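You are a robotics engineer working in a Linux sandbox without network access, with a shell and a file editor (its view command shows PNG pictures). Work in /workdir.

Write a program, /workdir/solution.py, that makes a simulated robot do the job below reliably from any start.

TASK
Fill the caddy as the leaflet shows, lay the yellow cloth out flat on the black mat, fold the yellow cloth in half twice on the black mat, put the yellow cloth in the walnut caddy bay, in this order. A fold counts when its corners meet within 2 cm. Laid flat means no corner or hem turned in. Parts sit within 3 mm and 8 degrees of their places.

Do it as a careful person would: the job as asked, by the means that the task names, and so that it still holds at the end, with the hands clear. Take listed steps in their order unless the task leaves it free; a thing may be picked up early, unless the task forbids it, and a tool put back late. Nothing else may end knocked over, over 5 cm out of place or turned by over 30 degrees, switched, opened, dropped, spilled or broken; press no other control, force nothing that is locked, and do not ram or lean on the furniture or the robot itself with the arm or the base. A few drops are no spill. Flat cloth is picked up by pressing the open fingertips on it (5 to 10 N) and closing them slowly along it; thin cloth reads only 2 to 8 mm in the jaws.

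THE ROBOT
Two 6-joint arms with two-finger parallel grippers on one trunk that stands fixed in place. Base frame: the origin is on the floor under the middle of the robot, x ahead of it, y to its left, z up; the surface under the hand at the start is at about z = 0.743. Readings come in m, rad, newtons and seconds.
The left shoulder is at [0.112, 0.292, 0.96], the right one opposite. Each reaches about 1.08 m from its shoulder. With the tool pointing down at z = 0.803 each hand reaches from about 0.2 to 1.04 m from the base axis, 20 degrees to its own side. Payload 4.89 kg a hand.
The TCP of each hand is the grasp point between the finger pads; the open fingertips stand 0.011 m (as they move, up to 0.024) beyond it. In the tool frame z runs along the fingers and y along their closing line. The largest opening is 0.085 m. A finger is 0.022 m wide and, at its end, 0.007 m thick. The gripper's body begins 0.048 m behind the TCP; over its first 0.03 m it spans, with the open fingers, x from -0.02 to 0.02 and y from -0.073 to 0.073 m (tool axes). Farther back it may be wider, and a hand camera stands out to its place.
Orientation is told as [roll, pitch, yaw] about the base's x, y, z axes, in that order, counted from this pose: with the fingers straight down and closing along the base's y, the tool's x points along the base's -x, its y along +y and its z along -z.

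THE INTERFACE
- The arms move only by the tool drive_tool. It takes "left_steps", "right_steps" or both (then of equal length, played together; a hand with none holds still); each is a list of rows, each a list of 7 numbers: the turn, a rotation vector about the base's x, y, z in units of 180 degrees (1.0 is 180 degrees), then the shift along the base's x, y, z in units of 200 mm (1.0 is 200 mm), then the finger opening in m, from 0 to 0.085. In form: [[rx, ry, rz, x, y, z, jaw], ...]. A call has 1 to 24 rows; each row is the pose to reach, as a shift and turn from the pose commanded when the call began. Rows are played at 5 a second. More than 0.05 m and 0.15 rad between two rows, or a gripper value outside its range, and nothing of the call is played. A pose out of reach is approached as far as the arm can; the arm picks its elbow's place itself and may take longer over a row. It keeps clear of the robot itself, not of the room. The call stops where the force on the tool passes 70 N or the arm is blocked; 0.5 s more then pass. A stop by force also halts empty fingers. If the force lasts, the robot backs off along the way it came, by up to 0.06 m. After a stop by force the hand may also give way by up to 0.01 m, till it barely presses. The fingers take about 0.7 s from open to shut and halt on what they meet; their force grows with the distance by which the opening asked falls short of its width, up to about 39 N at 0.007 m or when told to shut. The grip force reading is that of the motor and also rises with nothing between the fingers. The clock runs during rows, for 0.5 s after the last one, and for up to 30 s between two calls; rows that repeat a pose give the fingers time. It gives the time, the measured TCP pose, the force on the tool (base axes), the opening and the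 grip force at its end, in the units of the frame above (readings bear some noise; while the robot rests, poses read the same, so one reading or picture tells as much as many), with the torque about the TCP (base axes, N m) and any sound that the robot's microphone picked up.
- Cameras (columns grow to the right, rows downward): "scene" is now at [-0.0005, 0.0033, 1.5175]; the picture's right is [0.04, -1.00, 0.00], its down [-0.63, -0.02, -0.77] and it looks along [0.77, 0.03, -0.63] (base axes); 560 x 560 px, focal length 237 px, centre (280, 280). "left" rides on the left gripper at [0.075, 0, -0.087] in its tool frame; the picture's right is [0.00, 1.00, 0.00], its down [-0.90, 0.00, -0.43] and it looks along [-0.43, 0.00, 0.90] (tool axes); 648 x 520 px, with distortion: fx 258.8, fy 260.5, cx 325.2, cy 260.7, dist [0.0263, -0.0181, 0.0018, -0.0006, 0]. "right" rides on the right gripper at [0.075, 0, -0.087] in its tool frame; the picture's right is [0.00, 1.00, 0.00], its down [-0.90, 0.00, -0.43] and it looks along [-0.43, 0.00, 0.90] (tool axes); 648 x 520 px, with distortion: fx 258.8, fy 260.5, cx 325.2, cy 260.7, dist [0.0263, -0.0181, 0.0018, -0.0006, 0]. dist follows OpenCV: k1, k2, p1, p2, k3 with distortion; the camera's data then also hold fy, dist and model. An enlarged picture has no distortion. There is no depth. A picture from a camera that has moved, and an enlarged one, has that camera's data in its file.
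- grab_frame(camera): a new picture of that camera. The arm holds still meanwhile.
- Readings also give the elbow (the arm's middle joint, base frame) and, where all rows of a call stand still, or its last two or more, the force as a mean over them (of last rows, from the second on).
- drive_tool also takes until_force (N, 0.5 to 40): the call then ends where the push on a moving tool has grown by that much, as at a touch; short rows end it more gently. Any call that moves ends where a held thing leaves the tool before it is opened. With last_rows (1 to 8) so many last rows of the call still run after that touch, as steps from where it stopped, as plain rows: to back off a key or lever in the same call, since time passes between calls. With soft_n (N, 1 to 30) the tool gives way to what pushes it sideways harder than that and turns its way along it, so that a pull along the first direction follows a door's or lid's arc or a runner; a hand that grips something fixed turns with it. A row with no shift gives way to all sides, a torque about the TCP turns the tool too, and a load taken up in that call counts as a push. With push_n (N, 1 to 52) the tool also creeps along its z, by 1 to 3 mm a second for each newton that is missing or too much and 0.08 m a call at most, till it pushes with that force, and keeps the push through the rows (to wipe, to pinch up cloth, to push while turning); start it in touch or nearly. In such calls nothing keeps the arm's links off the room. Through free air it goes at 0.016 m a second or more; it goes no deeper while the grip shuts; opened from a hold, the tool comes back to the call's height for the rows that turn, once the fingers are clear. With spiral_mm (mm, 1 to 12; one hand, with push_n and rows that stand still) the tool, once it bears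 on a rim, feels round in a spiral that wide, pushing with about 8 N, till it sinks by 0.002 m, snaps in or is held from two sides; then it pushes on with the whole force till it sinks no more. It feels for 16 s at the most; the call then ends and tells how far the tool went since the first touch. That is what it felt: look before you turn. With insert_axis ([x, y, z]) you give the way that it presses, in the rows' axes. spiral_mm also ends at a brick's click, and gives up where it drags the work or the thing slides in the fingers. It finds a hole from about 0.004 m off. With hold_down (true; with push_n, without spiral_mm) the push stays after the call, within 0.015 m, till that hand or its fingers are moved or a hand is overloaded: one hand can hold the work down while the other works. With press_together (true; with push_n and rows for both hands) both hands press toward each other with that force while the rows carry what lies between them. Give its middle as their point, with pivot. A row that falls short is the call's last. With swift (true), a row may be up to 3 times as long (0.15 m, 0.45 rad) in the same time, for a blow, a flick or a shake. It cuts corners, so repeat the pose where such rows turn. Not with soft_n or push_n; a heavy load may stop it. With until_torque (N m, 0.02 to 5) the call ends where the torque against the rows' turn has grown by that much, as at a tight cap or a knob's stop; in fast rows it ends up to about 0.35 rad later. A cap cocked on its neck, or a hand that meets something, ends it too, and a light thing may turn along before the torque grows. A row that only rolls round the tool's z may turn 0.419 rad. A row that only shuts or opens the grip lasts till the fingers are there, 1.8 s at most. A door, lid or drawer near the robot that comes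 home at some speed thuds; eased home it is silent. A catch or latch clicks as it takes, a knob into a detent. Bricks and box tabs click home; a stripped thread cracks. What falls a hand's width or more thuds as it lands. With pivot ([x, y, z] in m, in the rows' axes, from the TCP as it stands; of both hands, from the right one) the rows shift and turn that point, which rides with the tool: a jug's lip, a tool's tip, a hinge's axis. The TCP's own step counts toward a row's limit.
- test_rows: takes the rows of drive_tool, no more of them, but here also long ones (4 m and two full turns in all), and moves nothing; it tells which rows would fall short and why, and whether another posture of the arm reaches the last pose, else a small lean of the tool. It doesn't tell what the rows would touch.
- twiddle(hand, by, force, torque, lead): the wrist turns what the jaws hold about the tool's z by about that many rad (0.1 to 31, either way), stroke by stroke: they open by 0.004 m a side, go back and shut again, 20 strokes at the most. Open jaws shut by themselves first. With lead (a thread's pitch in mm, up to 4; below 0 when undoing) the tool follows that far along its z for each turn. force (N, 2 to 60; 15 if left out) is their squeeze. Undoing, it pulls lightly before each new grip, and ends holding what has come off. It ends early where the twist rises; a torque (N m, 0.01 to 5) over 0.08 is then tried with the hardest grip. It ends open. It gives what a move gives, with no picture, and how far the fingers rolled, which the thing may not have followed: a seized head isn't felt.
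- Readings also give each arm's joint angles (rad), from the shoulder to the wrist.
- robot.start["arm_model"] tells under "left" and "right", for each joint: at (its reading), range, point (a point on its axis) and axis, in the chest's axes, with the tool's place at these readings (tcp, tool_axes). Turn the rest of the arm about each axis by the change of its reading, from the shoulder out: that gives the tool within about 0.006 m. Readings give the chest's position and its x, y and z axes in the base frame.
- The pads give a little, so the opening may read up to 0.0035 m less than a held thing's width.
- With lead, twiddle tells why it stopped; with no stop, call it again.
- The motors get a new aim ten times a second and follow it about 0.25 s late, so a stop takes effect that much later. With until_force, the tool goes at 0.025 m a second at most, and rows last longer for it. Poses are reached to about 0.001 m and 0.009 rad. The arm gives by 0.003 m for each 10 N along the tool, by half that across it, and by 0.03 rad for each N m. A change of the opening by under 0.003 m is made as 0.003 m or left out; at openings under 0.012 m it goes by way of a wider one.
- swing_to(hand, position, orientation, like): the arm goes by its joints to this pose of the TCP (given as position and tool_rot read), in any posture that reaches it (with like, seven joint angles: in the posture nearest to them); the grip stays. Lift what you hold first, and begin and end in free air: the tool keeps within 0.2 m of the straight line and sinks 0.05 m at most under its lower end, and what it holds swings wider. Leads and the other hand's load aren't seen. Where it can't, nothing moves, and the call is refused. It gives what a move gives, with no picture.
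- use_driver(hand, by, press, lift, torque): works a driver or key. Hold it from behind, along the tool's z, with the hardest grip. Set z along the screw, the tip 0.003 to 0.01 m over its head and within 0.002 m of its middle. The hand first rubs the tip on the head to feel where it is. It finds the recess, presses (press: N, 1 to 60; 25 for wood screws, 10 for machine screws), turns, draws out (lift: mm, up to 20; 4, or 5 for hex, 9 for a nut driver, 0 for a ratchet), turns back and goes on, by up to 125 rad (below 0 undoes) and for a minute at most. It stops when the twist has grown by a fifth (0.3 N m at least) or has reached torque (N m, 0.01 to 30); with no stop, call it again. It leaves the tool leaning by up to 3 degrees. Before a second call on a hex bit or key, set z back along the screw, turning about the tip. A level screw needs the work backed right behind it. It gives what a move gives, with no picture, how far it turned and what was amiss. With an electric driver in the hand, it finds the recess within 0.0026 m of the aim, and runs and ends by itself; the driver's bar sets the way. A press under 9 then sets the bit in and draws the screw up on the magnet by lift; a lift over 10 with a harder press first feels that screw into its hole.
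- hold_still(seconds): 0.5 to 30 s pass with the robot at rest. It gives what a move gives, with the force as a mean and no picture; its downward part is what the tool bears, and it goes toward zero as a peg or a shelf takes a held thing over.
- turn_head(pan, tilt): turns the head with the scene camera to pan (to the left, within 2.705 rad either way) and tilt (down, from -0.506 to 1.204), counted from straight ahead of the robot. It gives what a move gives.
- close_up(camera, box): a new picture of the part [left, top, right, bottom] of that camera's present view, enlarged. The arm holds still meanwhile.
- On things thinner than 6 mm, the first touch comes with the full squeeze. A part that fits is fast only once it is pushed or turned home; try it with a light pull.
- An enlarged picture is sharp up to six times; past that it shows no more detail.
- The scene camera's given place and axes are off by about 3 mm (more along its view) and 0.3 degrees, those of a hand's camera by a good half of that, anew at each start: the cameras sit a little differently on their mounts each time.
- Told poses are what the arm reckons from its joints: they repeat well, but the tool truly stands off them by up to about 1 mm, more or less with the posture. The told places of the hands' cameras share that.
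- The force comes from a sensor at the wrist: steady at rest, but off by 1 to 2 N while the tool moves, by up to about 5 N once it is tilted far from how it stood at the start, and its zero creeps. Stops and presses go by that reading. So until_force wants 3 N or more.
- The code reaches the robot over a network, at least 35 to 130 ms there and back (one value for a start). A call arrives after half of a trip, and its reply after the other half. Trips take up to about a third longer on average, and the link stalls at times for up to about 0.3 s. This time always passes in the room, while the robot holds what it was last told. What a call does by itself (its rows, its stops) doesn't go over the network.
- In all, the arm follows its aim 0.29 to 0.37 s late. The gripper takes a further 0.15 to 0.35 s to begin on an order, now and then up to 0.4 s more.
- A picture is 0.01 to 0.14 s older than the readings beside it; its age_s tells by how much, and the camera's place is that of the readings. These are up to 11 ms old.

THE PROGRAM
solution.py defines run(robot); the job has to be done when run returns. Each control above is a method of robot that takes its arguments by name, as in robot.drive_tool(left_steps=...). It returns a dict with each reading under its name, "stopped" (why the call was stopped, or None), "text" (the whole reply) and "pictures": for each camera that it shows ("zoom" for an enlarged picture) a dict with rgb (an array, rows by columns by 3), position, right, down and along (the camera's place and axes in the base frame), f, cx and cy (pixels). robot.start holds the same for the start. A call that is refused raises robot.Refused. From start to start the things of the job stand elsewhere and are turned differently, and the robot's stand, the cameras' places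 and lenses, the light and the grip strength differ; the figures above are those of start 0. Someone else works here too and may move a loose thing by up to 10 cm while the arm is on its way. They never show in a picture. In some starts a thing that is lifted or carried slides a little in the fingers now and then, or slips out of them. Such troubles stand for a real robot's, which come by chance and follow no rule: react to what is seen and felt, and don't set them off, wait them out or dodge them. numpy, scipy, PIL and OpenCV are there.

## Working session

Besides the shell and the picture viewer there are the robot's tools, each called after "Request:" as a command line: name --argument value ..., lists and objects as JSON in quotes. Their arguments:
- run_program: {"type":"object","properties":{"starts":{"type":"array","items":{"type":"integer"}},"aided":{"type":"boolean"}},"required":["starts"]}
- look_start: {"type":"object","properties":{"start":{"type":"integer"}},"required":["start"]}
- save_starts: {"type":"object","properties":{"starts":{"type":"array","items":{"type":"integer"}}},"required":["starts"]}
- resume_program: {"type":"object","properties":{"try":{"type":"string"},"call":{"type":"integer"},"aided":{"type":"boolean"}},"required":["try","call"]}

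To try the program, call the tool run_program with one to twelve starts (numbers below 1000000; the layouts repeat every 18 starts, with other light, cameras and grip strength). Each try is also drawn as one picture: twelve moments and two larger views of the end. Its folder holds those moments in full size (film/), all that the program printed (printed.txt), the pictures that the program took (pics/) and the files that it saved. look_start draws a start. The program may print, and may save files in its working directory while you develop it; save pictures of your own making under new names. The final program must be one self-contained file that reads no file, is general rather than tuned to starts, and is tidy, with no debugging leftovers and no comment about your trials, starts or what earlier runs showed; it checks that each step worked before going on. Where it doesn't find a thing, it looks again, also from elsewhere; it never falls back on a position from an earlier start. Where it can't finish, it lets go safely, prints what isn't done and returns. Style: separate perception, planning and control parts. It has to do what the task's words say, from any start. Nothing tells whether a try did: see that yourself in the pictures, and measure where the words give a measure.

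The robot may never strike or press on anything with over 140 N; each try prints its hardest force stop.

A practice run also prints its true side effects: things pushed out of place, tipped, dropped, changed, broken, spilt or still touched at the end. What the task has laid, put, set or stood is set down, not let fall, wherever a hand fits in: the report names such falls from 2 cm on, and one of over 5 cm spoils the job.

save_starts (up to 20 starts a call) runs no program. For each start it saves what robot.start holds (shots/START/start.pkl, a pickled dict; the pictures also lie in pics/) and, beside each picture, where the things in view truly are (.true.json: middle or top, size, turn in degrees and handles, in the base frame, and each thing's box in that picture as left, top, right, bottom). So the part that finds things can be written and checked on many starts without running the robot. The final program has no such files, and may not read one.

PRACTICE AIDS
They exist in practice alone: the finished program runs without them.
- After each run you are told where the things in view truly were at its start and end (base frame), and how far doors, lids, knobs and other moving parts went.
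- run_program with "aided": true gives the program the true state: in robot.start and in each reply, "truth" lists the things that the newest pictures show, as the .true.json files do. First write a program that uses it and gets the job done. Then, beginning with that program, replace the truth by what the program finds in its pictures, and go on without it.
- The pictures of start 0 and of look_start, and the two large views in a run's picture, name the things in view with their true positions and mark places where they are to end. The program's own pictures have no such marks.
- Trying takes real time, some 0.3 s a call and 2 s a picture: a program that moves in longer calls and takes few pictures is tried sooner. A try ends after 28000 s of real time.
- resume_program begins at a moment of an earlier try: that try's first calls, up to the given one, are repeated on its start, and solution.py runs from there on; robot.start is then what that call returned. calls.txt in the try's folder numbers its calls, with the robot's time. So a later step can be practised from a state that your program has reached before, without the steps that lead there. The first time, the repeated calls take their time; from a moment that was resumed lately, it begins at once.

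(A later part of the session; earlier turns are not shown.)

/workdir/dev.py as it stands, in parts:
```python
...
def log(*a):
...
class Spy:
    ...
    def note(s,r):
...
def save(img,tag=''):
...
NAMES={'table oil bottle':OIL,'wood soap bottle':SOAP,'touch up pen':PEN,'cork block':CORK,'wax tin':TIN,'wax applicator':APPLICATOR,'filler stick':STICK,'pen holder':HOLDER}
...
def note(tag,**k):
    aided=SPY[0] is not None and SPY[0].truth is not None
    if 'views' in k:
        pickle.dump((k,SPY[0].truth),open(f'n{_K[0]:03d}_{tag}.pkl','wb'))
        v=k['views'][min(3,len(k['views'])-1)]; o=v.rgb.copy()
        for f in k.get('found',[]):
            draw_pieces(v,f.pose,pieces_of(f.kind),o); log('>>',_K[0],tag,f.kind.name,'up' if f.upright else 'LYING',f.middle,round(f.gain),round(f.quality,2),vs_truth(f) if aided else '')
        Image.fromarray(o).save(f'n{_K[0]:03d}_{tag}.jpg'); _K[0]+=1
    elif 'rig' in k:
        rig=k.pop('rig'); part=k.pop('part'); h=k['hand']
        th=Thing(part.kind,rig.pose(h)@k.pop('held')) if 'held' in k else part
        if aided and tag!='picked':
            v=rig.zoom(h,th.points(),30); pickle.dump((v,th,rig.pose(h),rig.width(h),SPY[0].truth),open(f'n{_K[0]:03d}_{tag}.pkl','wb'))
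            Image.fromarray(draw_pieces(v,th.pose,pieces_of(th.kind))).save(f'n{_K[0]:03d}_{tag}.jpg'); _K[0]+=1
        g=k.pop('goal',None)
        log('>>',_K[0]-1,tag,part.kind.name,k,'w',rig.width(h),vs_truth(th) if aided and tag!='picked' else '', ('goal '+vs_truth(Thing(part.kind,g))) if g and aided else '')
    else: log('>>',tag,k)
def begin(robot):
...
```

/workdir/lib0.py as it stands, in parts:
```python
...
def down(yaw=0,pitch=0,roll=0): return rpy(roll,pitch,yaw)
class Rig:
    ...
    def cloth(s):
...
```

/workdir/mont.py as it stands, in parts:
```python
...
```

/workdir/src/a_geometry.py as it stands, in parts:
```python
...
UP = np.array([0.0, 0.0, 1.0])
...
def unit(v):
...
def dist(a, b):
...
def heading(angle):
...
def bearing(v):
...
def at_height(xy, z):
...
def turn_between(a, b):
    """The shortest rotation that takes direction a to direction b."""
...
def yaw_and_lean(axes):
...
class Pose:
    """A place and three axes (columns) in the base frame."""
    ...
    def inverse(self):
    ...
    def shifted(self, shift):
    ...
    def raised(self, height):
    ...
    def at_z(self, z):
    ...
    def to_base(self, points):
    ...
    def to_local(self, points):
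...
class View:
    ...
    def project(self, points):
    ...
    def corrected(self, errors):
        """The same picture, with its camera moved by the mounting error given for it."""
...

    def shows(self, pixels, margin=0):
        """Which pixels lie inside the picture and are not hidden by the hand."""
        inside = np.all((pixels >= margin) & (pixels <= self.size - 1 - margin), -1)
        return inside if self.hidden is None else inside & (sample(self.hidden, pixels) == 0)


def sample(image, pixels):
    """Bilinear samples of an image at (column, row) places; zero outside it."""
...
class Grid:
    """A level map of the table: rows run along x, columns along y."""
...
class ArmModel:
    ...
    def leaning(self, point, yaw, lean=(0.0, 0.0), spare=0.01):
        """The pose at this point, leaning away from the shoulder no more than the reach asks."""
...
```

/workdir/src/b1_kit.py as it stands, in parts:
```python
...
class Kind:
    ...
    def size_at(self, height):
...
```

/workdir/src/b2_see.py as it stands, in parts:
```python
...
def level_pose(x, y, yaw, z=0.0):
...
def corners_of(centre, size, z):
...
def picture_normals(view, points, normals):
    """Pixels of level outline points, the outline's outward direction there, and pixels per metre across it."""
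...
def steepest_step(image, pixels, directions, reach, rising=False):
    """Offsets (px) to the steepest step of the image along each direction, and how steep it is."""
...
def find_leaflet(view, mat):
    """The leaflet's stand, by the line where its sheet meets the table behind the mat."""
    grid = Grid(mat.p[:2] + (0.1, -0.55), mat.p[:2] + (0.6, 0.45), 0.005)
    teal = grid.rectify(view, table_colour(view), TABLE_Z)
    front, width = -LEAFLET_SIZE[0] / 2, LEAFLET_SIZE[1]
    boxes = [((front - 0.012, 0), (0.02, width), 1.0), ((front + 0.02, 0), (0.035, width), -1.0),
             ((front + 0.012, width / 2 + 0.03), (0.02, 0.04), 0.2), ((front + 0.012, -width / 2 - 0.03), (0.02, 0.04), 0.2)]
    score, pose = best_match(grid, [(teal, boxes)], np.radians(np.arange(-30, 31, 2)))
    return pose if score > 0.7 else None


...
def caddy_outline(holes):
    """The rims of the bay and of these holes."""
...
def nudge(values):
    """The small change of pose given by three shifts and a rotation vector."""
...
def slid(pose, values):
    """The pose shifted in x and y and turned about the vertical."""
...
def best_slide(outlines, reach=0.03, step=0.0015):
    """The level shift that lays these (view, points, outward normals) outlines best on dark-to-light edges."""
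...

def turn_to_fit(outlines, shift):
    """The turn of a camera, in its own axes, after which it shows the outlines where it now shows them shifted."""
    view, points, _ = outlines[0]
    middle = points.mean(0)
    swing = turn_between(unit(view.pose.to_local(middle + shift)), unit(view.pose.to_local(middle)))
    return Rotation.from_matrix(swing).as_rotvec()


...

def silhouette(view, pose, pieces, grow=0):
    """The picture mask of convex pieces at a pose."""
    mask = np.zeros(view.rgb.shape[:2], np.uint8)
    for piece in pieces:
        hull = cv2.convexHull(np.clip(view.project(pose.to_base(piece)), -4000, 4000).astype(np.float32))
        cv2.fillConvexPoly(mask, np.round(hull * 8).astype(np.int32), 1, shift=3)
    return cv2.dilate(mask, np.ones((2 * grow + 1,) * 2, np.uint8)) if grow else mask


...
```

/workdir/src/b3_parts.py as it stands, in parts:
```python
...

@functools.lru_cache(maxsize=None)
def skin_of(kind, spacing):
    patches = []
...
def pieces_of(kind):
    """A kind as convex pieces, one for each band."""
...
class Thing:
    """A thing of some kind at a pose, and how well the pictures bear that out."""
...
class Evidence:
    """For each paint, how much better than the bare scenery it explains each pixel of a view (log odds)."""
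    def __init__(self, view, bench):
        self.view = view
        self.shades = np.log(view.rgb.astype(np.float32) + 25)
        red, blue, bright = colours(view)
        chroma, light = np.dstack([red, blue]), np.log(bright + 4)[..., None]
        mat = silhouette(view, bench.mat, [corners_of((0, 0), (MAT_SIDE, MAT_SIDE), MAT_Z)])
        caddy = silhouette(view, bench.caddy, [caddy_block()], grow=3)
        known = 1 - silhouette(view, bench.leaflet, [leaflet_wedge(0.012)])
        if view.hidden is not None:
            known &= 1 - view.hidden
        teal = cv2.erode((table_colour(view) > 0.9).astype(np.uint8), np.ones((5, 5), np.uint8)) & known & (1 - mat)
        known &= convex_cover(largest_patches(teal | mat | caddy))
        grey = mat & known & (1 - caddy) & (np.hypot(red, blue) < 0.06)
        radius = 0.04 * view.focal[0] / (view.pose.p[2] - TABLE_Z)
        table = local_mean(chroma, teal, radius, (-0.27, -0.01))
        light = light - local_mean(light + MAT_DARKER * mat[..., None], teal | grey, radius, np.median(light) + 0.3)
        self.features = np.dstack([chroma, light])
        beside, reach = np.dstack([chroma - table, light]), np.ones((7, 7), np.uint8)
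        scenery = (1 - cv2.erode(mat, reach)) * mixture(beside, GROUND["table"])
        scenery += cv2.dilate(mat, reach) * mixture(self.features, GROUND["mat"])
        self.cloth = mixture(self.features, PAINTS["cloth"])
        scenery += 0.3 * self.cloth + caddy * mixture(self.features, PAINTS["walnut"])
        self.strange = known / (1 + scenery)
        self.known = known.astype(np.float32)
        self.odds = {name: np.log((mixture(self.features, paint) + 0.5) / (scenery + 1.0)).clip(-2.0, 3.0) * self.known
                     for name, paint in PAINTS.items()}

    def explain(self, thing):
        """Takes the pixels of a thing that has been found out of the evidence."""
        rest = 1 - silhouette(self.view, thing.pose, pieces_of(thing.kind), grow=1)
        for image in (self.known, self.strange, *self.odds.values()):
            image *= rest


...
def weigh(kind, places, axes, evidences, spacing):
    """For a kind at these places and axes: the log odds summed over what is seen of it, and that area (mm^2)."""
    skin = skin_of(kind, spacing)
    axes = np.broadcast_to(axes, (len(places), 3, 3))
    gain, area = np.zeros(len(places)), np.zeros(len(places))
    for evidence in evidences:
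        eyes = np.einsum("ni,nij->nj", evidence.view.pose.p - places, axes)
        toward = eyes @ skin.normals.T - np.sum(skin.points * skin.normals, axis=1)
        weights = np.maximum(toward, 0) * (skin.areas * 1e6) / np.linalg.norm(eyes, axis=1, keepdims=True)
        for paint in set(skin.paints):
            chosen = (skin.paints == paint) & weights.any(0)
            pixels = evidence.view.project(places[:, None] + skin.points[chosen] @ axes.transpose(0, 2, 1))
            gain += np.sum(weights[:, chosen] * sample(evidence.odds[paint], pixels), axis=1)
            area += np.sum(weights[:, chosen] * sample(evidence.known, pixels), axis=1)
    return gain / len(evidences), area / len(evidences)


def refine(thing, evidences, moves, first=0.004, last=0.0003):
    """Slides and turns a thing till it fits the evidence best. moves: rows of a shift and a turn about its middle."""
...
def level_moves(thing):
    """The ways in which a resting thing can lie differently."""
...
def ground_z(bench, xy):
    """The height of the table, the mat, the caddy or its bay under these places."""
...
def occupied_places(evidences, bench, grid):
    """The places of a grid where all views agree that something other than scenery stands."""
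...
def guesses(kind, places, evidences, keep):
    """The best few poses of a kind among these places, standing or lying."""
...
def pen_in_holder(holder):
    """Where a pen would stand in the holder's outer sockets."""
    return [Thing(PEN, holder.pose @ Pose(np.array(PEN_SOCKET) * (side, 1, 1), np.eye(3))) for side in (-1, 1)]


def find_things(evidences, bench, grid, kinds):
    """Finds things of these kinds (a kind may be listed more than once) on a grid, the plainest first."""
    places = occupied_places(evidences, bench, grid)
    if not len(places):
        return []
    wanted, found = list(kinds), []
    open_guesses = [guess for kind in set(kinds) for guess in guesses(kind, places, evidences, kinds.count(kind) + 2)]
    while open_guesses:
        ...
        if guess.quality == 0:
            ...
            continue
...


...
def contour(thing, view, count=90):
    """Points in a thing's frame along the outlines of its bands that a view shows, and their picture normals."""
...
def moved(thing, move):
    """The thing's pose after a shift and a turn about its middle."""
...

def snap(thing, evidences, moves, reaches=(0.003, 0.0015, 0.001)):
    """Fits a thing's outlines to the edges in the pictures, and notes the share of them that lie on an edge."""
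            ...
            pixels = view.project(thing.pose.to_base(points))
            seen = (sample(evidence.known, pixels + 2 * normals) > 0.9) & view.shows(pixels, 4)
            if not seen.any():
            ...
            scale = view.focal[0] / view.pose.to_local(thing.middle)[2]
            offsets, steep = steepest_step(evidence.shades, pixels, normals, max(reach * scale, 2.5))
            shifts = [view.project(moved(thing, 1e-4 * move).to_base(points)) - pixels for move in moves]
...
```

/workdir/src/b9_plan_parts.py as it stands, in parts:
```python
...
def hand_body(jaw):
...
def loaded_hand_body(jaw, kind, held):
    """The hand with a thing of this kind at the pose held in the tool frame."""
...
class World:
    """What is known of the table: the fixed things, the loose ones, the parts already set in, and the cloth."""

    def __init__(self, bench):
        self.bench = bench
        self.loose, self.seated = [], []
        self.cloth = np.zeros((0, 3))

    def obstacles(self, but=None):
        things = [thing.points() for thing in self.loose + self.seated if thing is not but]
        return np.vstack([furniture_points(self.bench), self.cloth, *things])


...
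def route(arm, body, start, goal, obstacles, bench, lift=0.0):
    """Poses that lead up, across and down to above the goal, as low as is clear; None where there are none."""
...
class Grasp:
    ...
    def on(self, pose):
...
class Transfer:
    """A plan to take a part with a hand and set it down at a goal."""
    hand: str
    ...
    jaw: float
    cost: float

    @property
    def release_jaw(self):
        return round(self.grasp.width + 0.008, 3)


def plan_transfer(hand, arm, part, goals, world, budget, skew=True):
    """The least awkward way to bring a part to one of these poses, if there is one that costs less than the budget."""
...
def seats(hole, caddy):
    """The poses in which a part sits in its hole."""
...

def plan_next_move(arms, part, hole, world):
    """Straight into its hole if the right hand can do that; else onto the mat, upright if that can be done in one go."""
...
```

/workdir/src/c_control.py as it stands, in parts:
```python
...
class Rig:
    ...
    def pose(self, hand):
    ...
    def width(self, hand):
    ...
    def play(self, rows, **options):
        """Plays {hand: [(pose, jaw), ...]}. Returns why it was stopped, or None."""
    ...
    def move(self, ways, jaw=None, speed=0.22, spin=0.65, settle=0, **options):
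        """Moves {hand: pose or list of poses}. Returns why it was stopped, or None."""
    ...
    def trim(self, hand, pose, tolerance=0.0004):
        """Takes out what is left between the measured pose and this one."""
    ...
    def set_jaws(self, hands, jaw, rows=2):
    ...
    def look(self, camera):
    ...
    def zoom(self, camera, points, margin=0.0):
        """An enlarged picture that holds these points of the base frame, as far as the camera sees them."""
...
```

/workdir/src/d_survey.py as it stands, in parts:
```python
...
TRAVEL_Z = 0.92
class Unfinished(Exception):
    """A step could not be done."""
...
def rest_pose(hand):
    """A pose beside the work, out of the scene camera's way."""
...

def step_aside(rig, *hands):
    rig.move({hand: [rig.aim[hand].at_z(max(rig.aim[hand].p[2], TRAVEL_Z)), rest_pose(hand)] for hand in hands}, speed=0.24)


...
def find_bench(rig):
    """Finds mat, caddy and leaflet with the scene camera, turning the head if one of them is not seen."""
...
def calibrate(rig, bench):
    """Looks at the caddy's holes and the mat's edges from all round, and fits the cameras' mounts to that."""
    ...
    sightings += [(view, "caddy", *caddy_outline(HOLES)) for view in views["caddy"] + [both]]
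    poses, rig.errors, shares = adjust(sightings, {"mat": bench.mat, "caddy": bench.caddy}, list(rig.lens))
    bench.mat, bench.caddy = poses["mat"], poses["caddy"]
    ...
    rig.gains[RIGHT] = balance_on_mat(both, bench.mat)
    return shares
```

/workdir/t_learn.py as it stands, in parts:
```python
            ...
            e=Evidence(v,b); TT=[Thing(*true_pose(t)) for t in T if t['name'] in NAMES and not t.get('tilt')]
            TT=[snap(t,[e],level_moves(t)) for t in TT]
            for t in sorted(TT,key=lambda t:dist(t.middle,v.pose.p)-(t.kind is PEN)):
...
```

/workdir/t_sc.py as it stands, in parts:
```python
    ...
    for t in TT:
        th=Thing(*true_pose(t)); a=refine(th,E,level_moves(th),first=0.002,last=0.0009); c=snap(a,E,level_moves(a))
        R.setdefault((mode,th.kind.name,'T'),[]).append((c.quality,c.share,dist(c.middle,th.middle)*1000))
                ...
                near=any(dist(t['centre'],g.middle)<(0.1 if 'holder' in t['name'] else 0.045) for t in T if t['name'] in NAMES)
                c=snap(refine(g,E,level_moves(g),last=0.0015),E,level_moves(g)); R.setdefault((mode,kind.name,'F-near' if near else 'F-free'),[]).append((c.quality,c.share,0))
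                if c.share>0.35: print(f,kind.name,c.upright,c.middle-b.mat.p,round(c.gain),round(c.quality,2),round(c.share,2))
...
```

```bash
cd /workdir && python - <<'E'
s=open('/workdir/src/a_geometry.py').read()
s=s.replace('''    def shows(self, pixels, margin=0):''','''    def hiding(self, mask):
        """The same view, with these pixels hidden too."""
        view = copy.copy(self)
        view.hidden = mask if self.hidden is None else self.hidden | mask
        return view

    @functools.cached_property
    def shades(self):
        return np.log(self.rgb.astype(np.float32) + 25)

    def shows(self, pixels, margin=0):''').replace("and are not hidden by the hand.","and are not hidden.")
open('/workdir/src/a_geometry.py','w').write(s)

s=open('/workdir/src/b3_parts.py').read()
s=s.replace('''        self.view = view
        self.shades = np.log(view.rgb.astype(np.float32) + 25)
''','')
s=s.replace('''        self.strange = known / (1 + scenery)
''','''        self.view = view.hiding(1 - known)
        self.strange = known / (1 + scenery)
''')
s=s.replace('''        rest = 1 - silhouette(self.view, thing.pose, pieces_of(thing.kind), grow=1)
        for image in (self.known, self.strange, *self.odds.values()):
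            image *= rest
''','''        self.view = self.view.hiding(silhouette(self.view, thing.pose, pieces_of(thing.kind), grow=1))
        for image in (self.known, self.strange, *self.odds.values()):
            image *= 1 - self.view.hidden
''')
s=s.replace("def snap(thing, evidences, moves,","def snap(thing, views, moves,")
s=s.replace('''        for evidence in evidences:
            view = evidence.view
            points, normals = contour(thing, view)''','''        for view in views:
            points, normals = contour(thing, view)''')
s=s.replace("seen = (sample(evidence.known, pixels + 2 * normals) > 0.9) & view.shows(pixels, 4)","seen = view.shows(pixels + 2 * normals, 4)")
s=s.replace("steepest_step(evidence.shades,","steepest_step(view.shades,")
a=s.index('def find_things('); b=s.index('@functools.lru_cache(maxsize=None)\ndef fine_pieces')
tail=s[b:]
s=s[:a]+tail+'''

def fit(thing, evidences, first=0.004):
    """Fits a resting thing by its colours and then by its edges."""
    thing = refine(thing, evidences, level_moves(thing), first, last=0.0015)
    return snap(thing, [evidence.view for evidence in evidences], level_moves(thing))


def find_things(evidences, bench, grid, kinds):
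    """Finds things of these kinds (a kind may be listed more than once) on a grid, the plainest first."""
    places = occupied_places(evidences, bench, grid)
    wanted, found = list(kinds), []
    unfitted = [guess for kind in set(kinds) if len(places) for guess in guesses(kind, places, evidences, kinds.count(kind) + 3)]
    fitted = []
    while unfitted or fitted:
        guess = max(unfitted, key=lambda g: g.gain, default=None)
        thing = max(fitted, key=lambda g: g.gain * g.share, default=None)
        if thing is None or (guess is not None and guess.gain > thing.gain * thing.share):
            unfitted = [g for g in unfitted if g is not guess]
            guess = fit(guess, evidences)
            fitted += [guess] if guess.share > 0.33 and guess.quality > 0.4 else []
            continue
        found.append(thing)
        wanted.remove(thing.kind)
        for evidence in evidences:
            evidence.explain(thing)
        unfitted += [g for g in fitted if g is not thing and dist(g.middle, thing.middle) < 0.12]
        fitted = [g for g in fitted if g.kind in wanted and dist(g.middle, thing.middle) >= 0.12]
        if thing.kind is HOLDER:
            unfitted = [g for g in unfitted if g.kind is not PEN or not stands_in(g, thing)] + pen_in_holder(thing)
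        unfitted = [g for g in unfitted if g.kind in wanted]
    return found


def stands_in(thing, holder):
    return bool(np.all(np.abs(holder.pose.to_local(thing.middle)[:2]) < HOLDER.size_at(0) / 2))


def leftover_points(evidences, bench, grid):
    """Points over a grid at which every view shows the cloth, or something else that has not been explained."""
    feet = grid.points(0.0)[::2, ::2].reshape(-1, 3)
    feet[:, 2] = ground_z(bench, feet[:, :2])
    layers = []
    for height in np.arange(0.005, 0.09, 0.007):
        against, seen = 0.0, 0.0
        for evidence in evidences:
            pixels = evidence.view.project(feet + height * UP)
            known = sample(evidence.known, pixels)
            against = against + known * (sample(evidence.cloth, pixels) < 0.3) * (sample(evidence.strange, pixels) < 0.12)
            seen = seen + known
        feet = feet[(against < 0.5) & (seen > 2.5)]
        layers.append(feet + height * UP)
    return np.concatenate(layers)


def find_in_hand(kind, view, tool, held):
    """The held part as the hand's camera sees it, looked for where it was gripped and where it may have slid to."""
    view = copy.copy(view)
    view.hidden = None
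    x, y, z = tool.axes.T
    moves = [(*x, 0, 0, 0), (*y, 0, 0, 0), (*z, 0, 0, 0), (0, 0, 0, *y / 0.03)]
    gripped = Thing(kind, tool @ held)
    best = snap(gripped, [view], moves)
    if best.share < 0.6:
        for drop, shift, pitch in itertools.product((0, 0.005, 0.01, 0.016), (0, -0.005, 0.005), (0, -0.15, 0.15, -0.35, 0.35)):
            slid_to = replace(gripped, pose=moved(gripped, np.concatenate([shift * x - drop * UP, pitch * y])))
            other = snap(slid_to, [view], moves, reaches=(0.004, 0.003, 0.0015, 0.001))
            best = other if other.share > best.share + 0.03 else best
    return best
'''
s=s.replace("[Thing(PEN, holder.pose @ Pose(np.array(PEN_SOCKET) * (side, 1, 1), np.eye(3))) for side in (-1, 1)]","[Thing(PEN, holder.pose @ Pose(np.array(PEN_SOCKET) * (side, 1, 1), np.eye(3)), np.inf) for side in (-1, 1)]")
open('/workdir/src/b3_parts.py','w').write(s)
for f in ('t_learn.py','t_sc.py'):
    s=open(f).read(); s=s.replace("snap(t,[e],","snap(t,[e.view],").replace("snap(a,E,","snap(a,[e.view for e in E],").replace("last=0.0015),E,level","last=0.0015),[e.view for e in E],level"); open(f,'w').write(s)
E
cat > t_hand.py <<'E'
from dev import *
import sys
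from mont import mont
K={k.name:k for k in NAMES.values()}; ims=[]
for f in sorted(f for a in sys.argv[1:] for f in glob.glob(f'runs/{a}*/n*_carried.pkl')):
    v,th,tool,w,T=pickle.load(open(f,'rb')); k=K[th.kind.name]
    if w<0.005: continue
    t0=time.time(); r=find_in_hand(k,v,tool,tool.inverse()@th.pose)
    t=min([t for t in T if NAMES.get(t['name']) is k],key=lambda t:dist(t['centre'],th.middle))
    print(f[9:-12],k.name[:5],round(r.share,2),((r.middle-th.middle)@tool.axes*1000).round(1),np.degrees(np.arcsin(r.pose.axes[:,2]@tool.axes[:,0])-np.arcsin(th.pose.axes[:,2]@tool.axes[:,0])).round(1),'true',((t['centre']-th.middle)@tool.axes*1000).round(1),t.get('tilt'),round(time.time()-t0,1))
E
python t_hand.py 012_start0 012_start9 012_start6
```

```text
start0/n002 oil b 0.48 [-4.8  0.7  2.1] -24.9 true [-6.3 -0.2  2.1] 35 0.8
start0/n007 oil b 0.82 [-3.3  0.5  2.5] -0.6 true [-0.4  0.   1.2] 1 0.0
start0/n010 oil b 0.72 [ 0.   0.  -0.1] 0.2 true [-0.2  0.4  0.4] 0 0.0
start0/n013 soap  0.6 [ 0.5 -0.5 -0.8] 1.1 true [ 1.3 -0.1 -0.6] 0 1.1
start0/n016 soap  0.68 [ 0.1 -0.5  0. ] 0.7 true [-0.7 -0.5  0.2] 0 0.0
start0/n019 cork  0.8 [-0.9 -0.2  3.8] 1.2 true [ 0.9 -0.5  2. ] 1 0.0
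start0/n022 cork  0.77 [0.2 0.3 1.5] 0.8 true [1.4 0.2 0.4] 0 0.0
start0/n025 pen 0.89 [-2.1 -0.8  3.7] -1.7 true [ 1.7 -0.2  0.2] 0 0.0
start0/n028 pen 0.83 [-1.8 -0.4  2.6] -0.3 true [-0.2 -0.1 -0.5] 0 0.0
start0/n031 appli 0.6 [ 0.3 -0.6 -0.8] 1.5 true [ 1.2 -0.  -0.3] 1 0.0
start0/n034 appli 0.6 [ 0.3  0.1 -0.8] 2.2 true [-0.7  0.7 -0.3] 1 1.1
start0/n043 fille 0.67 [-1.5 -0.2  1.6] 0.7 true [ 1.2 -0.2  0.3] 0 0.0
start0/n046 fille 0.76 [-1.4 -0.4  1.4] 0.9 true [-0.8  0.3  0. ] 0 0.0
start0/n049 fille 0.74 [-1.6 -0.5  2.2] 0.4 true [1.1 0.4 0. ] 0 0.0
start0/n058 fille 0.73 [-2.1 -0.5  2.2] 0.8 true [-0.2 -0.1 -0. ] 0 0.0
start0/n061 fille 0.73 [-1.  -0.5  1.3] -0.6 true [-0.9  0.1  0.9] 0 0.0
start6/n002 oil b 0.75 [-0.   0.1 -0.5] 0.3 true [-1.4 -0.6 -0.7] 0 0.0
start6/n005 oil b 0.81 [-0.  -0.1  0.2] 0.3 true [-0.5  1.5  0.1] 0 0.0
start6/n008 soap  0.7 [ 0.1 -0.1 -1.2] 1.5 true [-2.1 -0.3 -0.6] 0 0.0
start6/n011 soap  0.62 [ 0.  -0.3  0. ] 0.8 true [-1.9  1.2  0. ] 0 0.0
start6/n014 cork  0.82 [-1.6 -0.   0.9] -1.1 true [-0.5  0.3  0.3] 0 0.0
start6/n017 cork  0.77 [-1.1 -0.1  1.6] -1.4 true [-1.5  0.5  0.3] 0 0.0
start6/n020 pen 0.9 [-2.5  0.   3.1] -1.8 true [-1.  -0.3 -0.3] 1 0.0
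start6/n023 pen 0.85 [-1.9  0.2  3.4] -1.3 true [-0.5  1.6 -0.1] 0 0.0
start6/n026 appli 0.63 [ 0.4  0.1 -0.8] 0.8 true [-0.3 -0.4  0.1] 0 0.0
start6/n029 appli 0.66 [ 0.6  0.5 -0.7] 1.4 true [-0.5  1.7 -0.6] 0 0.0
start6/n043 fille 0.82 [-3.4  0.3  3.9] -0.6 true [-1.3  0.2  0.3] 0 0.0
start6/n048 fille 0.8 [-2.4 -0.1  2.4] 0.2 true [-1.2  1.2 -0.4] 1 0.0
start6/n051 fille 0.79 [-1.6 -0.1  1.6] 0.9 true [-1.   0.6 -0.5] 0 0.0
start6/n056 fille 0.78 [-1.9 -0.1  2.4] -0.4 true [-0.4  1.2 -0.1] 1 0.0
start6/n059 fille 0.83 [-1.9  1.1  5.3] 1.3 true [ 0.1  0.8 -0.7] 0 0.0
start6/n062 fille 0.76 [-1.2 -0.3  3. ] -2.9 true [-0.1  1.5 -0.1] 0 0.0
start9/n002 oil b 0.75 [-0.1  0.4 -0.2] 0.3 true [-0.5 -0.2  0.2] 0 0.0
start9/n005 oil b 0.8 [-0.5  0.2 -0.6] 0.2 true [-1.4  0.6  0. ] 0 0.0
start9/n008 soap  0.7 [ 1.7  0.5 -1.4] 2.1 true [ 0.2 -0.2 -0.2] 0 0.9
start9/n011 soap  0.61 [ 0.8 -0.1 -1.6] 1.9 true [-0.7 -0.4 -0.3] 1 1.0
start9/n014 cork  0.89 [-0.8  0.1  1.1] -1.4 true [ 0.8 -0.1 -0.7] 0 0.0
start9/n017 cork  0.79 [-2.   0.1  1.2] -1.5 true [-1.7 -0.1  0.1] 0 0.0
start9/n020 pen 0.94 [-1.7  0.2  1.9] -1.2 true [-0.4 -0.6 -0.2] 0 0.0
start9/n023 pen 0.84 [-1.7  0.   2.1] -0.7 true [-0.4  0.8 -0.1] 0 0.0
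start9/n026 appli 0.67 [ 0.7  0.5 -1.3] 2.0 true [ 0.2  0.5 -0.5] 0 0.0
start9/n029 appli 0.66 [ 1.   0.1 -0.6] 1.2 true [-0.2  0.1 -0.7] 1 0.0
start9/n032 wax t 0.87 [-0.6  0.6  1.5] 0.6 true [ 0.6 -0.7  0.1] 0 0.0
start9/n035 wax t 0.84 [-0.3  0.2  1.5] 0.5 true [-0.1  0.1  0.3] 0 0.0
start9/n038 fille 0.73 [-1.   0.1  1.9] 0.6 true [ 0.3  0.1 -0.1] 0 0.0
start9/n041 fille 0.87 [-1.  -0.1  1.6] 0.5 true [-0.8  0.1  0.1] 0 0.0
start9/n044 fille 0.77 [-3.3  0.   3.9] -1.9 true [-1.4 -0.2 -0.6] 1 0.0
start9/n047 fille 0.96 [-1.2 -0.   1.7] 0.8 true [-0.9  0.4 -0.2] 0 0.0
start9/n050 fille 0.77 [-0.7 -0.1  1.4] 0.6 true [-0.4 -0.3 -0.1] 1 0.0
start9/n053 fille 0.99 [-0.4  0.1  1.8] 0.4 true [ 0.6  0.6 -0. ] 0 0.0
```

```bash
cd /workdir && python - <<'E'
s=open('/workdir/src/b2_see.py').read()
a=s.index('def turn_to_fit('); b=s.index('def silhouette(')
s=s[:a]+'''def first_fit(sightings, things):
    """Rough poses of the things as the hands' cameras see them, and the turn of the scene camera that agrees."""
    def outlines(poses, cameras, names):
        return [(view, poses[name].to_base(points), normals @ poses[name].axes.T)
                for view, name, points, normals in sightings if view.camera in cameras and name in names]

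    things = {name: pose.shifted(best_slide(outlines(things, HANDS, [name]))) for name, pose in things.items()}
    scene = outlines(things, ["scene"], things)
    camera, middle = scene[0][0].pose, scene[0][1].mean(0)
    swing = turn_between(unit(camera.to_local(middle + best_slide(scene))), unit(camera.to_local(middle)))
    return things, {"scene": [0, 0, 0, *Rotation.from_matrix(swing).as_rotvec()], LEFT: [0] * 6, RIGHT: [0] * 6}


def adjust(sightings, things, cameras, reaches=(0.005, 0.003, 0.0015, 0.0015)):
    """Fits the level poses of things, and the mounting errors of cameras, to the edges in the pictures.

    sightings: (view, name of a thing, outline points, their normals); cameras: a first guess of each one's error.
    Returns the things' poses, the cameras' errors, and for each sighting the share of its points that lie on an edge.
    """
    names = list(things)
    spread = np.concatenate([[0.02, 0.02, 0.1]] * len(names)
                            + [[0.003, 0.003, 0.005] + [0.005] * 3 if c == "scene" else [0.0015] * 3 + [0.003] * 3
                               for c in cameras])

    def unpack(x):
        x = x * spread
        poses = {name: slid(things[name], x[3 * i:3 * i + 3]) for i, name in enumerate(names)}
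        return poses, {c: nudge(x[3 * len(names) + 6 * i:][:6]) for i, c in enumerate(cameras)}

    def misses(x, edges):
        poses, errors = unpack(x)
        return [np.sum((view.corrected(errors).project(poses[name].to_base(points)) - found) * directions, axis=1) / scale
                for view, name, points, found, directions, scale, _ in edges]

    x = np.concatenate([np.zeros(3 * len(names)), *cameras.values()]) / spread
    for reach in reaches:
        poses, errors = unpack(x)
        edges = []
        for view, name, points, normals in sightings:
            pixels, directions, scale = picture_normals(view.corrected(errors), poses[name].to_base(points),
                                                        normals @ poses[name].axes.T)
            seen = view.shows(pixels, margin=8)
            offsets, steep = steepest_step(view.rgb.mean(2, dtype=np.float32), pixels, directions,
                                           np.clip(reach * scale, 2.0, 40.0), rising=True)
            good = seen & (steep > 1.0)
            edges.append((view, name, points[good], (pixels + offsets[:, None] * directions)[good],
                          directions[good], scale[good], seen.sum()))
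        noise = max(reach / 6, 0.0003)

        def residuals(x):
            scaled = np.concatenate(misses(x, edges)) / noise
            return np.concatenate([np.sign(scaled) * np.sqrt(np.log1p(scaled ** 2)), x])

        x = optimize.least_squares(residuals, x, max_nfev=25).x
    shares = [np.sum(np.abs(miss) < 0.001) / max(edge[-1], 1) for miss, edge in zip(misses(x, edges), edges)]
    return (*unpack(x), shares)


def refind_caddy(view, caddy, holes):
    """The caddy by the rims of its bay and of these empty holes; None where they aren't seen near their places."""
    points, normals = caddy_outline(holes)
    shift = best_slide([(view, caddy.to_base(points), normals @ caddy.axes.T)], reach=0.0075, step=0.001)
    poses, _, shares = adjust([(view, "caddy", points, normals)], {"caddy": caddy.shifted(shift)}, {}, (0.003, 0.0015, 0.001))
    return poses["caddy"] if shares[0] > 0.5 else None


'''+s[b:]
s=s.replace('''    grid = Grid(mat.p[:2] + (0.1, -0.55), mat.p[:2] + (0.6, 0.45), 0.005)''','''    grid = Grid(mat.p[:2] + (0.1, -0.55), mat.p[:2] + (0.6, 0.45), 0.004)''')
open('/workdir/src/b2_see.py','w').write(s)

s=open('/workdir/src/d_survey.py').read()
s=s.replace('''adjust(sightings, {"mat": bench.mat, "caddy": bench.caddy}, list(rig.lens))''','''adjust(sightings, *first_fit(sightings, {"mat": bench.mat, "caddy": bench.caddy}))''')
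s=s.replace('''    return shares
''','''    return shares


def set_up(rig):
    """Finds the fixed things, with the cameras calibrated on them."""
    for _ in range(3):
        step_aside(rig, *HANDS)
        rig.errors = {}
        bench = find_bench(rig)
        shares = calibrate(rig, bench)
        note('calibrated', shares=np.round(shares, 2))
        if np.median(shares) > 0.8:
            step_aside(rig, *HANDS)
            behind = bench.mat.to_base(corners_of((0.3, -0.03), (0.4, 0.8), TABLE_Z))
            bench.leaflet = find_leaflet(rig.zoom("scene", behind), bench.mat) or bench.leaflet
            note('bench', mat=bench.mat.p, caddy=bench.caddy.p, leaflet=bench.leaflet.p, yaw=np.degrees(bearing(bench.leaflet.axes[:, 0])))
            return bench
    raise Unfinished("the cameras could not be calibrated on the mat and the caddy")
''')
s=s.replace('''def step_aside(rig, *hands):
    rig.move({hand: [rig.aim[hand].at_z(max(rig.aim[hand].p[2], TRAVEL_Z)), rest_pose(hand)] for hand in hands}, speed=0.24)
''','''def risen(rig, hand, z):
    """The hand's pose raised to at least this height."""
    here = rig.aim[hand]
    return rig.arm[hand].leaning(at_height(here.p, max(here.p[2], z)), *yaw_and_lean(here.axes), spare=0.003)


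def step_aside(rig, *hands):
    hands = [hand for hand in hands if dist(rig.aim[hand].p, rest_pose(hand).p) > 0.01]
    if hands:
        rig.move({hand: [risen(rig, hand, TRAVEL_Z), rest_pose(hand)] for hand in hands}, speed=0.24)
''')
open('/workdir/src/d_survey.py','w').write(s)

s=open('/workdir/src/b3_parts.py').read()
s=s.replace("(0, -0.15, 0.15, -0.35, 0.35))","np.arange(-0.8, 0.81, 0.2))").replace("if best.share < 0.6:","if best.share < 0.55:")
s+='''

def has_slid(gripped, seen, eye):
    """Whether a held part has plainly turned or moved across the line of sight."""
    aside = np.linalg.norm(np.cross(seen.pose.p - gripped.p, unit(gripped.p - eye)))
    return aside > 0.002 or dist(seen.pose.axes[:, 2], gripped.axes[:, 2]) > 0.08
'''
open('/workdir/src/b3_parts.py','w').write(s)

s=open('/workdir/src/b9_plan_parts.py').read()
s=s.replace("self.cloth = np.zeros((0, 3))","self.leftover = np.zeros((0, 3))").replace("self.cloth, *things","self.leftover, *things")
s=s.replace("the parts already set in, and the cloth.","the parts set in, and points on all else.")
a=s.index('def plan_next_move(')
s=s[:a]+'''def staging_spot(world, part):
    """A free place on the mat that both hands reach."""
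    others = world.obstacles(but=part)[:, :2]
    spots = [world.bench.mat.to_base([x, y, MAT_Z])
             for x, y in ((-0.03, -0.03), (-0.11, -0.05), (0.03, -0.07), (-0.03, 0.06), (-0.11, 0.06))]
    return max(spots, key=lambda spot: min(0.11, np.linalg.norm(others - spot[:2], axis=1).min()))


def plan_next_move(arms, part, hole, world):
    """Straight into its hole if the right hand can do that; else onto the mat, upright if that can be done in one go."""
    spot = staging_spot(world, part)
    places = [level_pose(*spot[:2], yaw, MAT_Z) for yaw in np.radians(np.arange(0, 360, 30))]
    resting = part.pose.shifted(-at_height(part.middle, part.points()[:, 2].min()))
    stages = [(places, None, 4.0), ([place @ resting for place in places], None, 4.0)]
    if part.upright:
        stages.insert(0, (seats(hole, world.bench.caddy), hole, 3.0 if dist(part.pose.p, spot) < 0.05 else 0.5))
    for goals, into, budget in stages:
        best = None
        for hand in [RIGHT] if into else sorted(HANDS, key=lambda hand: dist(arms[hand].base, part.middle)):
            best = plan_transfer(hand, arms[hand], part, goals, world, best.cost if best else budget, not into) or best
        if best:
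            return replace(best, hole=into)
    return None
'''
s=s.replace('''    cost: float

    @property''','''    cost: float
    hole: Hole = None

    @property''').replace("set it down at a goal.","set it down at a goal, which may be in a hole.")
open('/workdir/src/b9_plan_parts.py','w').write(s)
E
cat > src/e_parts.py <<'E'


# =============================================================================
# The job, second stage: filling the caddy
# =============================================================================

OVERLOOK_Z = 1.07
HOVER = 0.022


def overlook(rig, hand, spot, yaw):
    """Brings a hand up and over, till its camera looks down on this spot."""
    pose = rig.arm[hand].leaning(at_height(np.asarray(spot[:2]) + 0.04 * heading(yaw), OVERLOOK_Z), yaw)
    rig.move({hand: [risen(rig, hand, OVERLOOK_Z - 0.02), pose]}, jaw=MAX_JAW, speed=0.24, spin=0.72, settle=2)


def survey(rig, world, wanted, hands, offset=0.0):
    """Finds these kinds of parts, the pen holder and whatever else stands on these hands' sides of the table."""
    mat = world.bench.mat
    areas = {hand: mat.to_base(corners_of((0.1, 0.27 * OUTWARD[hand]), (0.7, 0.7), TABLE_Z)) for hand in hands}
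    step_aside(rig, *HANDS)
    views = [rig.zoom("scene", area) for area in areas.values()]
    for hand, area in areas.items():
        for x, y, yaw in ((-0.08, 0.44, -1.57), (0.2, 0.44, -1.57), (0.2, 0.28, 1.57), (-0.08, 0.28, 1.57), (0.0, 0.05, 1.57)):
            overlook(rig, hand, mat.to_base([x + offset, (y - offset) * OUTWARD[hand], 0.0]), yaw * OUTWARD[hand])
            views.append(rig.zoom(hand, area))
        step_aside(rig, hand)
    evidences = [Evidence(view, world.bench) for view in views]
    for thing, evidence in itertools.product(world.seated, evidences):
        evidence.explain(thing)
    corners = np.vstack(list(areas.values()))
    grid = Grid(corners.min(0), corners.max(0), 0.004)
    world.loose = find_things(evidences, world.bench, grid, wanted + [HOLDER])
    world.leftover = leftover_points(evidences, world.bench, grid)
    note('survey', views=views, found=world.loose, bench=world.bench, leftover=world.leftover, seated=world.seated)


def find_parts(rig, world, wanted, first_hands):
    """Surveys the table till all these kinds are found, from other places each time."""
    for hands, offset in ((first_hands, 0.0), (HANDS, 0.05), (HANDS, -0.05)):
        survey(rig, world, wanted, hands, offset)
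        if sum(thing.kind is not HOLDER for thing in world.loose) == len(wanted):
            return


def travel(rig, world, hand, body, goal, but=None, **options):
    """Goes clear of everything to above a pose. Returns why it was stopped, or None."""
    way = route(rig.arm[hand], body, rig.aim[hand], goal, world.obstacles(but), world.bench)
    return rig.move({hand: way}, settle=1, **options) if way else "no clear way"


def look_closely(rig, world, hand, part):
    """The part as the hand's camera sees it now; None where it isn't near its place."""
    view = rig.zoom(hand, part.points(), margin=30)
    for other in world.loose + world.seated:
        if other is not part and other.kind is not HOLDER and dist(other.middle, view.pose.p) < dist(part.middle, view.pose.p):
            view = view.hiding(silhouette(view, other.pose, pieces_of(other.kind), grow=3))
    evidence = Evidence(view, world.bench)
    seen = max((snap(guess, [evidence.view], level_moves(part), reaches=(0.004, 0.002, 0.001, 0.001))
                for guess in (part, refine(part, [evidence], level_moves(part), first=0.003, last=0.001))), key=lambda t: t.share)
    note('close', views=[view], found=[seen], bench=world.bench)
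    return seen if seen.share > 0.33 and dist(seen.middle, part.middle) < 0.007 else None


def holds(rig, plan):
    return -0.005 < rig.width(plan.hand) - plan.grasp.width < 0.003


def pick_up(rig, world, plan):
    """Grips the part of a plan. Returns its pose in the tool frame, or None where it isn't held."""
    hand, part, body = plan.hand, plan.part, hand_body(plan.jaw)
    hover = plan.grasp.on(part.pose)
    hover = hover.raised(part.points()[:, 2].max() + 0.025 - body.lowest(hover))
    if travel(rig, world, hand, body, hover, jaw=plan.jaw) or rig.move({hand: hover}, speed=0.12, settle=2):
        return None
    seen = look_closely(rig, world, hand, part)
    if seen is None:
        return None
    part.pose = seen.pose
    pick = plan.grasp.on(part.pose)
    rig.move({hand: pick.at_z(hover.p[2] - 0.015)}, settle=1)
    if not rig.move({hand: pick}, until_force=5, settle=1):
        rig.trim(hand, pick)
        rig.play({hand: [(pick, jaw) for jaw in (plan.grasp.width + 0.002, plan.grasp.width - 0.004, 0.0, 0.0)]})
        if holds(rig, plan):
            held = rig.pose(hand).inverse() @ part.pose @ level_pose(0, 0, plan.grasp.skew)
            return held.shifted(np.array([0.0, -held.to_base(part.kind.hold * UP)[1], 0.0]))
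    let_go(rig, plan, plan.jaw)
    return None


def let_go(rig, plan, jaw):
    """Opens the hand and lifts it clear of the part."""
    hand = plan.hand
    rig.set_jaws([hand], jaw, rows=3)
    rise = plan.part.points()[:, 2].max() + 0.02 - hand_body(jaw).lowest(rig.aim[hand])
    rig.move({hand: rig.aim[hand].raised(max(rise, 0.02))}, speed=0.12)


def set_down(rig, hand, place):
    """Lowers what the hand holds till it rests. Returns how far above the place the hand stopped."""
    if not rig.move({hand: place.raised(0.005)}, until_force=4):
        rig.move({hand: place.raised(-0.015)}, speed=0.007, until_force=3.5)
    return rig.pose(hand).p[2] - place.p[2]


def insert(rig, hand, seat):
    """Feels what the hand holds into its hole. Returns how far above its seat the hand stopped."""
    def left():
        return rig.pose(hand).p[2] - seat.p[2]

    above = seat.raised(HOLE_DEPTH + 0.004)
    if not rig.move({hand: above}, until_force=4, settle=1):
        rig.trim(hand, above)
        rig.move({hand: seat.raised(-0.005)}, speed=0.008, until_force=4)
    note('touch', rest=(rig.pose(hand).p - seat.p) * 1000)
    if left() > 0.0015:
        rig.play({hand: [(rig.aim[hand], 0.0)] * 10}, push_n=9)
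        note('push', rest=(rig.pose(hand).p - seat.p) * 1000)
    if left() > HOLE_DEPTH - 0.004:
        rig.play({hand: [(rig.aim[hand], 0.0)] * 8}, push_n=9, spiral_mm=4, insert_axis=[0, 0, -1])
        note('spiral', rest=(rig.pose(hand).p - seat.p) * 1000, stopped=rig.reading['stopped'])
    return left()


def aim_at_hole(rig, world, plan, view, seen):
    """Finds the caddy afresh in a picture taken over the hole, and moves the plan's goal with it."""
    for thing in world.seated + [seen]:
        view = view.hiding(silhouette(view, thing.pose, pieces_of(thing.kind), grow=8))
    caddy = refind_caddy(view, world.bench.caddy, [plan.hole] * 2 + world.empty_holes)
    note('caddy', shift=caddy and (caddy.p - world.bench.caddy.p) * 1000)
    if caddy:
        plan.goal = caddy @ world.bench.caddy.inverse() @ plan.goal
        world.move_caddy(caddy)
    return caddy is not None


def bring(rig, world, plan, held):
    """Carries the part to over its goal and checks how it sits in the hand; one that has slid goes onto the mat.

    Returns its pose in the tool frame, or None where it was lost on the way.
    """
    hand, part = plan.hand, plan.part
    for _ in range(4):
        hover = (plan.goal @ held.inverse()).raised(HOVER + (HOLE_DEPTH if plan.hole else 0.0))
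        stopped = travel(rig, world, hand, loaded_hand_body(plan.grasp.width, part.kind, held), hover, but=part, speed=0.18)
        if not stopped and rig.aim[hand].p[2] > hover.p[2] + 0.004:
            stopped = rig.move({hand: hover}, until_force=5, settle=1)
        note('carried', rig=rig, hand=hand, held=held, part=part, stopped=stopped)
        if not holds(rig, plan):
            return None
        tool = rig.pose(hand)
        gripped = Thing(part.kind, tool @ held)
        view = rig.zoom(hand, np.vstack([gripped.points(), gripped.pose.p - 0.03 * UP]), margin=45)
        seen = find_in_hand(part.kind, view, tool, held)
        note('inhand', share=seen.share, d=(seen.middle - gripped.middle) @ tool.axes * 1000, tilt=np.degrees(dist(seen.pose.axes[:, 2], gripped.pose.axes[:, 2])), slid=has_slid(gripped.pose, seen, view.pose.p))
        if has_slid(gripped.pose, seen, view.pose.p):
            held = tool.inverse() @ seen.pose
        elif not stopped and (plan.hole is None or aim_at_hole(rig, world, plan, view, seen)):
            return held.shifted(np.array([0.0, tool.to_local(seen.pose.p)[1] - held.p[1], 0.0]) * (plan.hole is not None))
        restage(world, plan, tool @ held, upright=not stopped)
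    return held


def restage(world, plan, pose, upright):
    """Makes a free place on the mat the goal of a part that is now at this pose."""
    axes = turn_between(pose.axes[:, 2], UP) @ pose.axes if upright else pose.axes
    lowest = (skin_of(plan.part.kind, 0.004).points @ axes.T)[:, 2].min()
    plan.goal, plan.hole = Pose(staging_spot(world, plan.part) - lowest * UP, axes), None


def carry_out(rig, world, plan):
    """Takes a part and sets it down. Returns whether it is known where all the parts now are."""
    hand, part = plan.hand, plan.part
    step_aside(rig, *(other for other in HANDS if other != hand))
    held = pick_up(rig, world, plan)
    if held is None:
        return False
    rig.move({hand: rig.aim[hand].raised(0.024)}, speed=0.04 if part.pose.p[2] > MAT_Z + 0.002 else 0.1)
    held = bring(rig, world, plan, held)
    if held is not None and plan.hole and insert(rig, hand, plan.goal @ held.inverse()) > HOLE_DEPTH - 0.004:
        rig.move({hand: rig.aim[hand].raised(HOVER)}, speed=0.05)
        restage(world, plan, rig.pose(hand) @ held, upright=True)
        held = bring(rig, world, plan, held)
    if held is None:
        rig.move({hand: risen(rig, hand, TRAVEL_Z)}, jaw=plan.release_jaw)
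        return False
    if plan.hole is None:
        set_down(rig, hand, plan.goal @ held.inverse())
    part.pose = Pose(at_height((rig.pose(hand) @ held).p, plan.goal.p[2]), plan.goal.axes)
    let_go(rig, plan, plan.release_jaw)
    note('put', rig=rig, hand=hand, part=part, goal=plan.goal)
    if plan.hole:
        world.seat(part, plan.hole)
    return True


def fill_hole(rig, world, hole):
    for _ in range(12):
        plans = [plan_next_move(rig.arm, part, hole, world) for part in world.loose if part.kind is hole.kind]
        plan = min(filter(None, plans), key=lambda plan: (plan.hole is None, plan.cost), default=None)
        note('plan', name=hole.kind.name, plan=plan and (plan.hand, plan.hole is not None, round(plan.cost, 2), plan.jaw))
        if plan is None or not carry_out(rig, world, plan):
            find_parts(rig, world, [empty.kind for empty in world.empty_holes], HANDS)
            if plan is None and not any(part.kind is hole.kind for part in world.loose):
                raise Unfinished(f"the {hole.kind.name} was not found")
        if hole not in world.empty_holes:
            return
    raise Unfinished(f"the {hole.kind.name} could not be set into its hole")


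def fill_caddy(rig, world):
    find_parts(rig, world, [hole.kind for hole in HOLES], [LEFT])
    for hole in HOLES:
        fill_hole(rig, world, hole)
E
python - <<'E'
s=open('/workdir/src/b9_plan_parts.py').read()
s=s.replace('''    def obstacles(self''','''    def seat(self, part, hole):
        self.loose = [thing for thing in self.loose if thing is not part]
        self.seated.append(part)
        self.empty_holes.remove(hole)

    def move_caddy(self, pose):
        for part in self.seated:
            part.pose = pose @ self.bench.caddy.inverse() @ part.pose
        self.bench.caddy = pose

    def obstacles(self''').replace("        self.loose, self.seated = [], []\n","        self.loose, self.seated, self.empty_holes = [], [], list(HOLES)\n")
open('/workdir/src/b9_plan_parts.py','w').write(s)
s=open('/workdir/dev.py').read()
s=s.replace("round(f.quality,2),vs","round(f.quality,2),round(f.share,2),vs")
s=s.replace("        Image.fromarray(o).save(f'n{_K[0]:03d}_{tag}.jpg')","        for q in v.project(k['leftover']) if 'leftover' in k else []: cv2.circle(o,tuple(int(x) for x in np.clip(q,-9,999)),0,(255,0,255),-1)\n        Image.fromarray(o).save(f'n{_K[0]:03d}_{tag}.jpg')")
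open('/workdir/dev.py','w').write(s)
E
cat > solution.py <<'E'
import sys,os
sys.path.insert(0,'/workdir')
from dev import *
def run(robot):
    rig=begin(robot)
    try:
        fill_caddy(rig,World(set_up(rig)))
    except Unfinished as e: print('UNFINISHED',e)
    step_aside(rig,*HANDS); rig.look('scene')
E
cat > t_sv.py <<'E'
from dev import *
import sys
K={k.name:k for k in NAMES.values()}
for f in sys.argv[1:]:
    k,T=pickle.load(open(f,'rb')); b=k['bench']; t0=time.time()
    E=[Evidence(v,b) for v in k['views']]
    for th in k.get('seated',[]):
        for e in E: e.explain(Thing(K[th.kind.name],th.pose))
    grid=Grid(b.mat.p[:2]+(-0.25,-0.08 if len(E)<8 else -0.62),b.mat.p[:2]+(0.45,0.62),0.004)
    F=find_things(E,b,grid,[h.kind for h in HOLES[len(k.get('seated',[])):]]+[HOLDER]); L=leftover_points(E,b,grid)
    print(f,round(time.time()-t0),len(L),[(x.kind.name[:5]+('' if x.upright else '-L'),round(x.share,2)) for x in F])
E
python t_sv.py runs/012_start*/n000_survey.pkl
```

```text
runs/012_start0/n000_survey.pkl 9 2132 [('pen h', 0.76), ('cork ', 0.82), ('wax t', 0.43), ('oil b', 0.63), ('appli', 0.54), ('soap ', 0.63), ('fille', 0.77), ('fille', 0.71), ('fille', 0.67), ('pen', 0.75)]
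runs/012_start22/n000_survey.pkl 8 2190 [('pen h', 0.81), ('cork ', 0.87), ('soap ', 0.68), ('appli', 0.62), ('oil b', 0.68), ('wax t', 0.57), ('fille', 0.86), ('fille', 0.82), ('fille', 0.85), ('pen', 0.76)]
runs/012_start6/n000_survey.pkl 8 1744 [('pen h', 0.8), ('cork ', 0.86), ('wax t', 0.51), ('soap ', 0.6), ('oil b', 0.62), ('appli', 0.48), ('fille-L', 0.87), ('fille', 0.71), ('fille', 0.8), ('pen', 0.77)]
runs/012_start9/n000_survey.pkl 9 2060 [('pen h', 0.65), ('cork ', 0.73), ('appli', 0.49), ('wax t', 0.43), ('soap ', 0.49), ('oil b', 0.57), ('fille', 0.67), ('fille', 0.72), ('fille', 0.66), ('pen-L', 0.78)]
```

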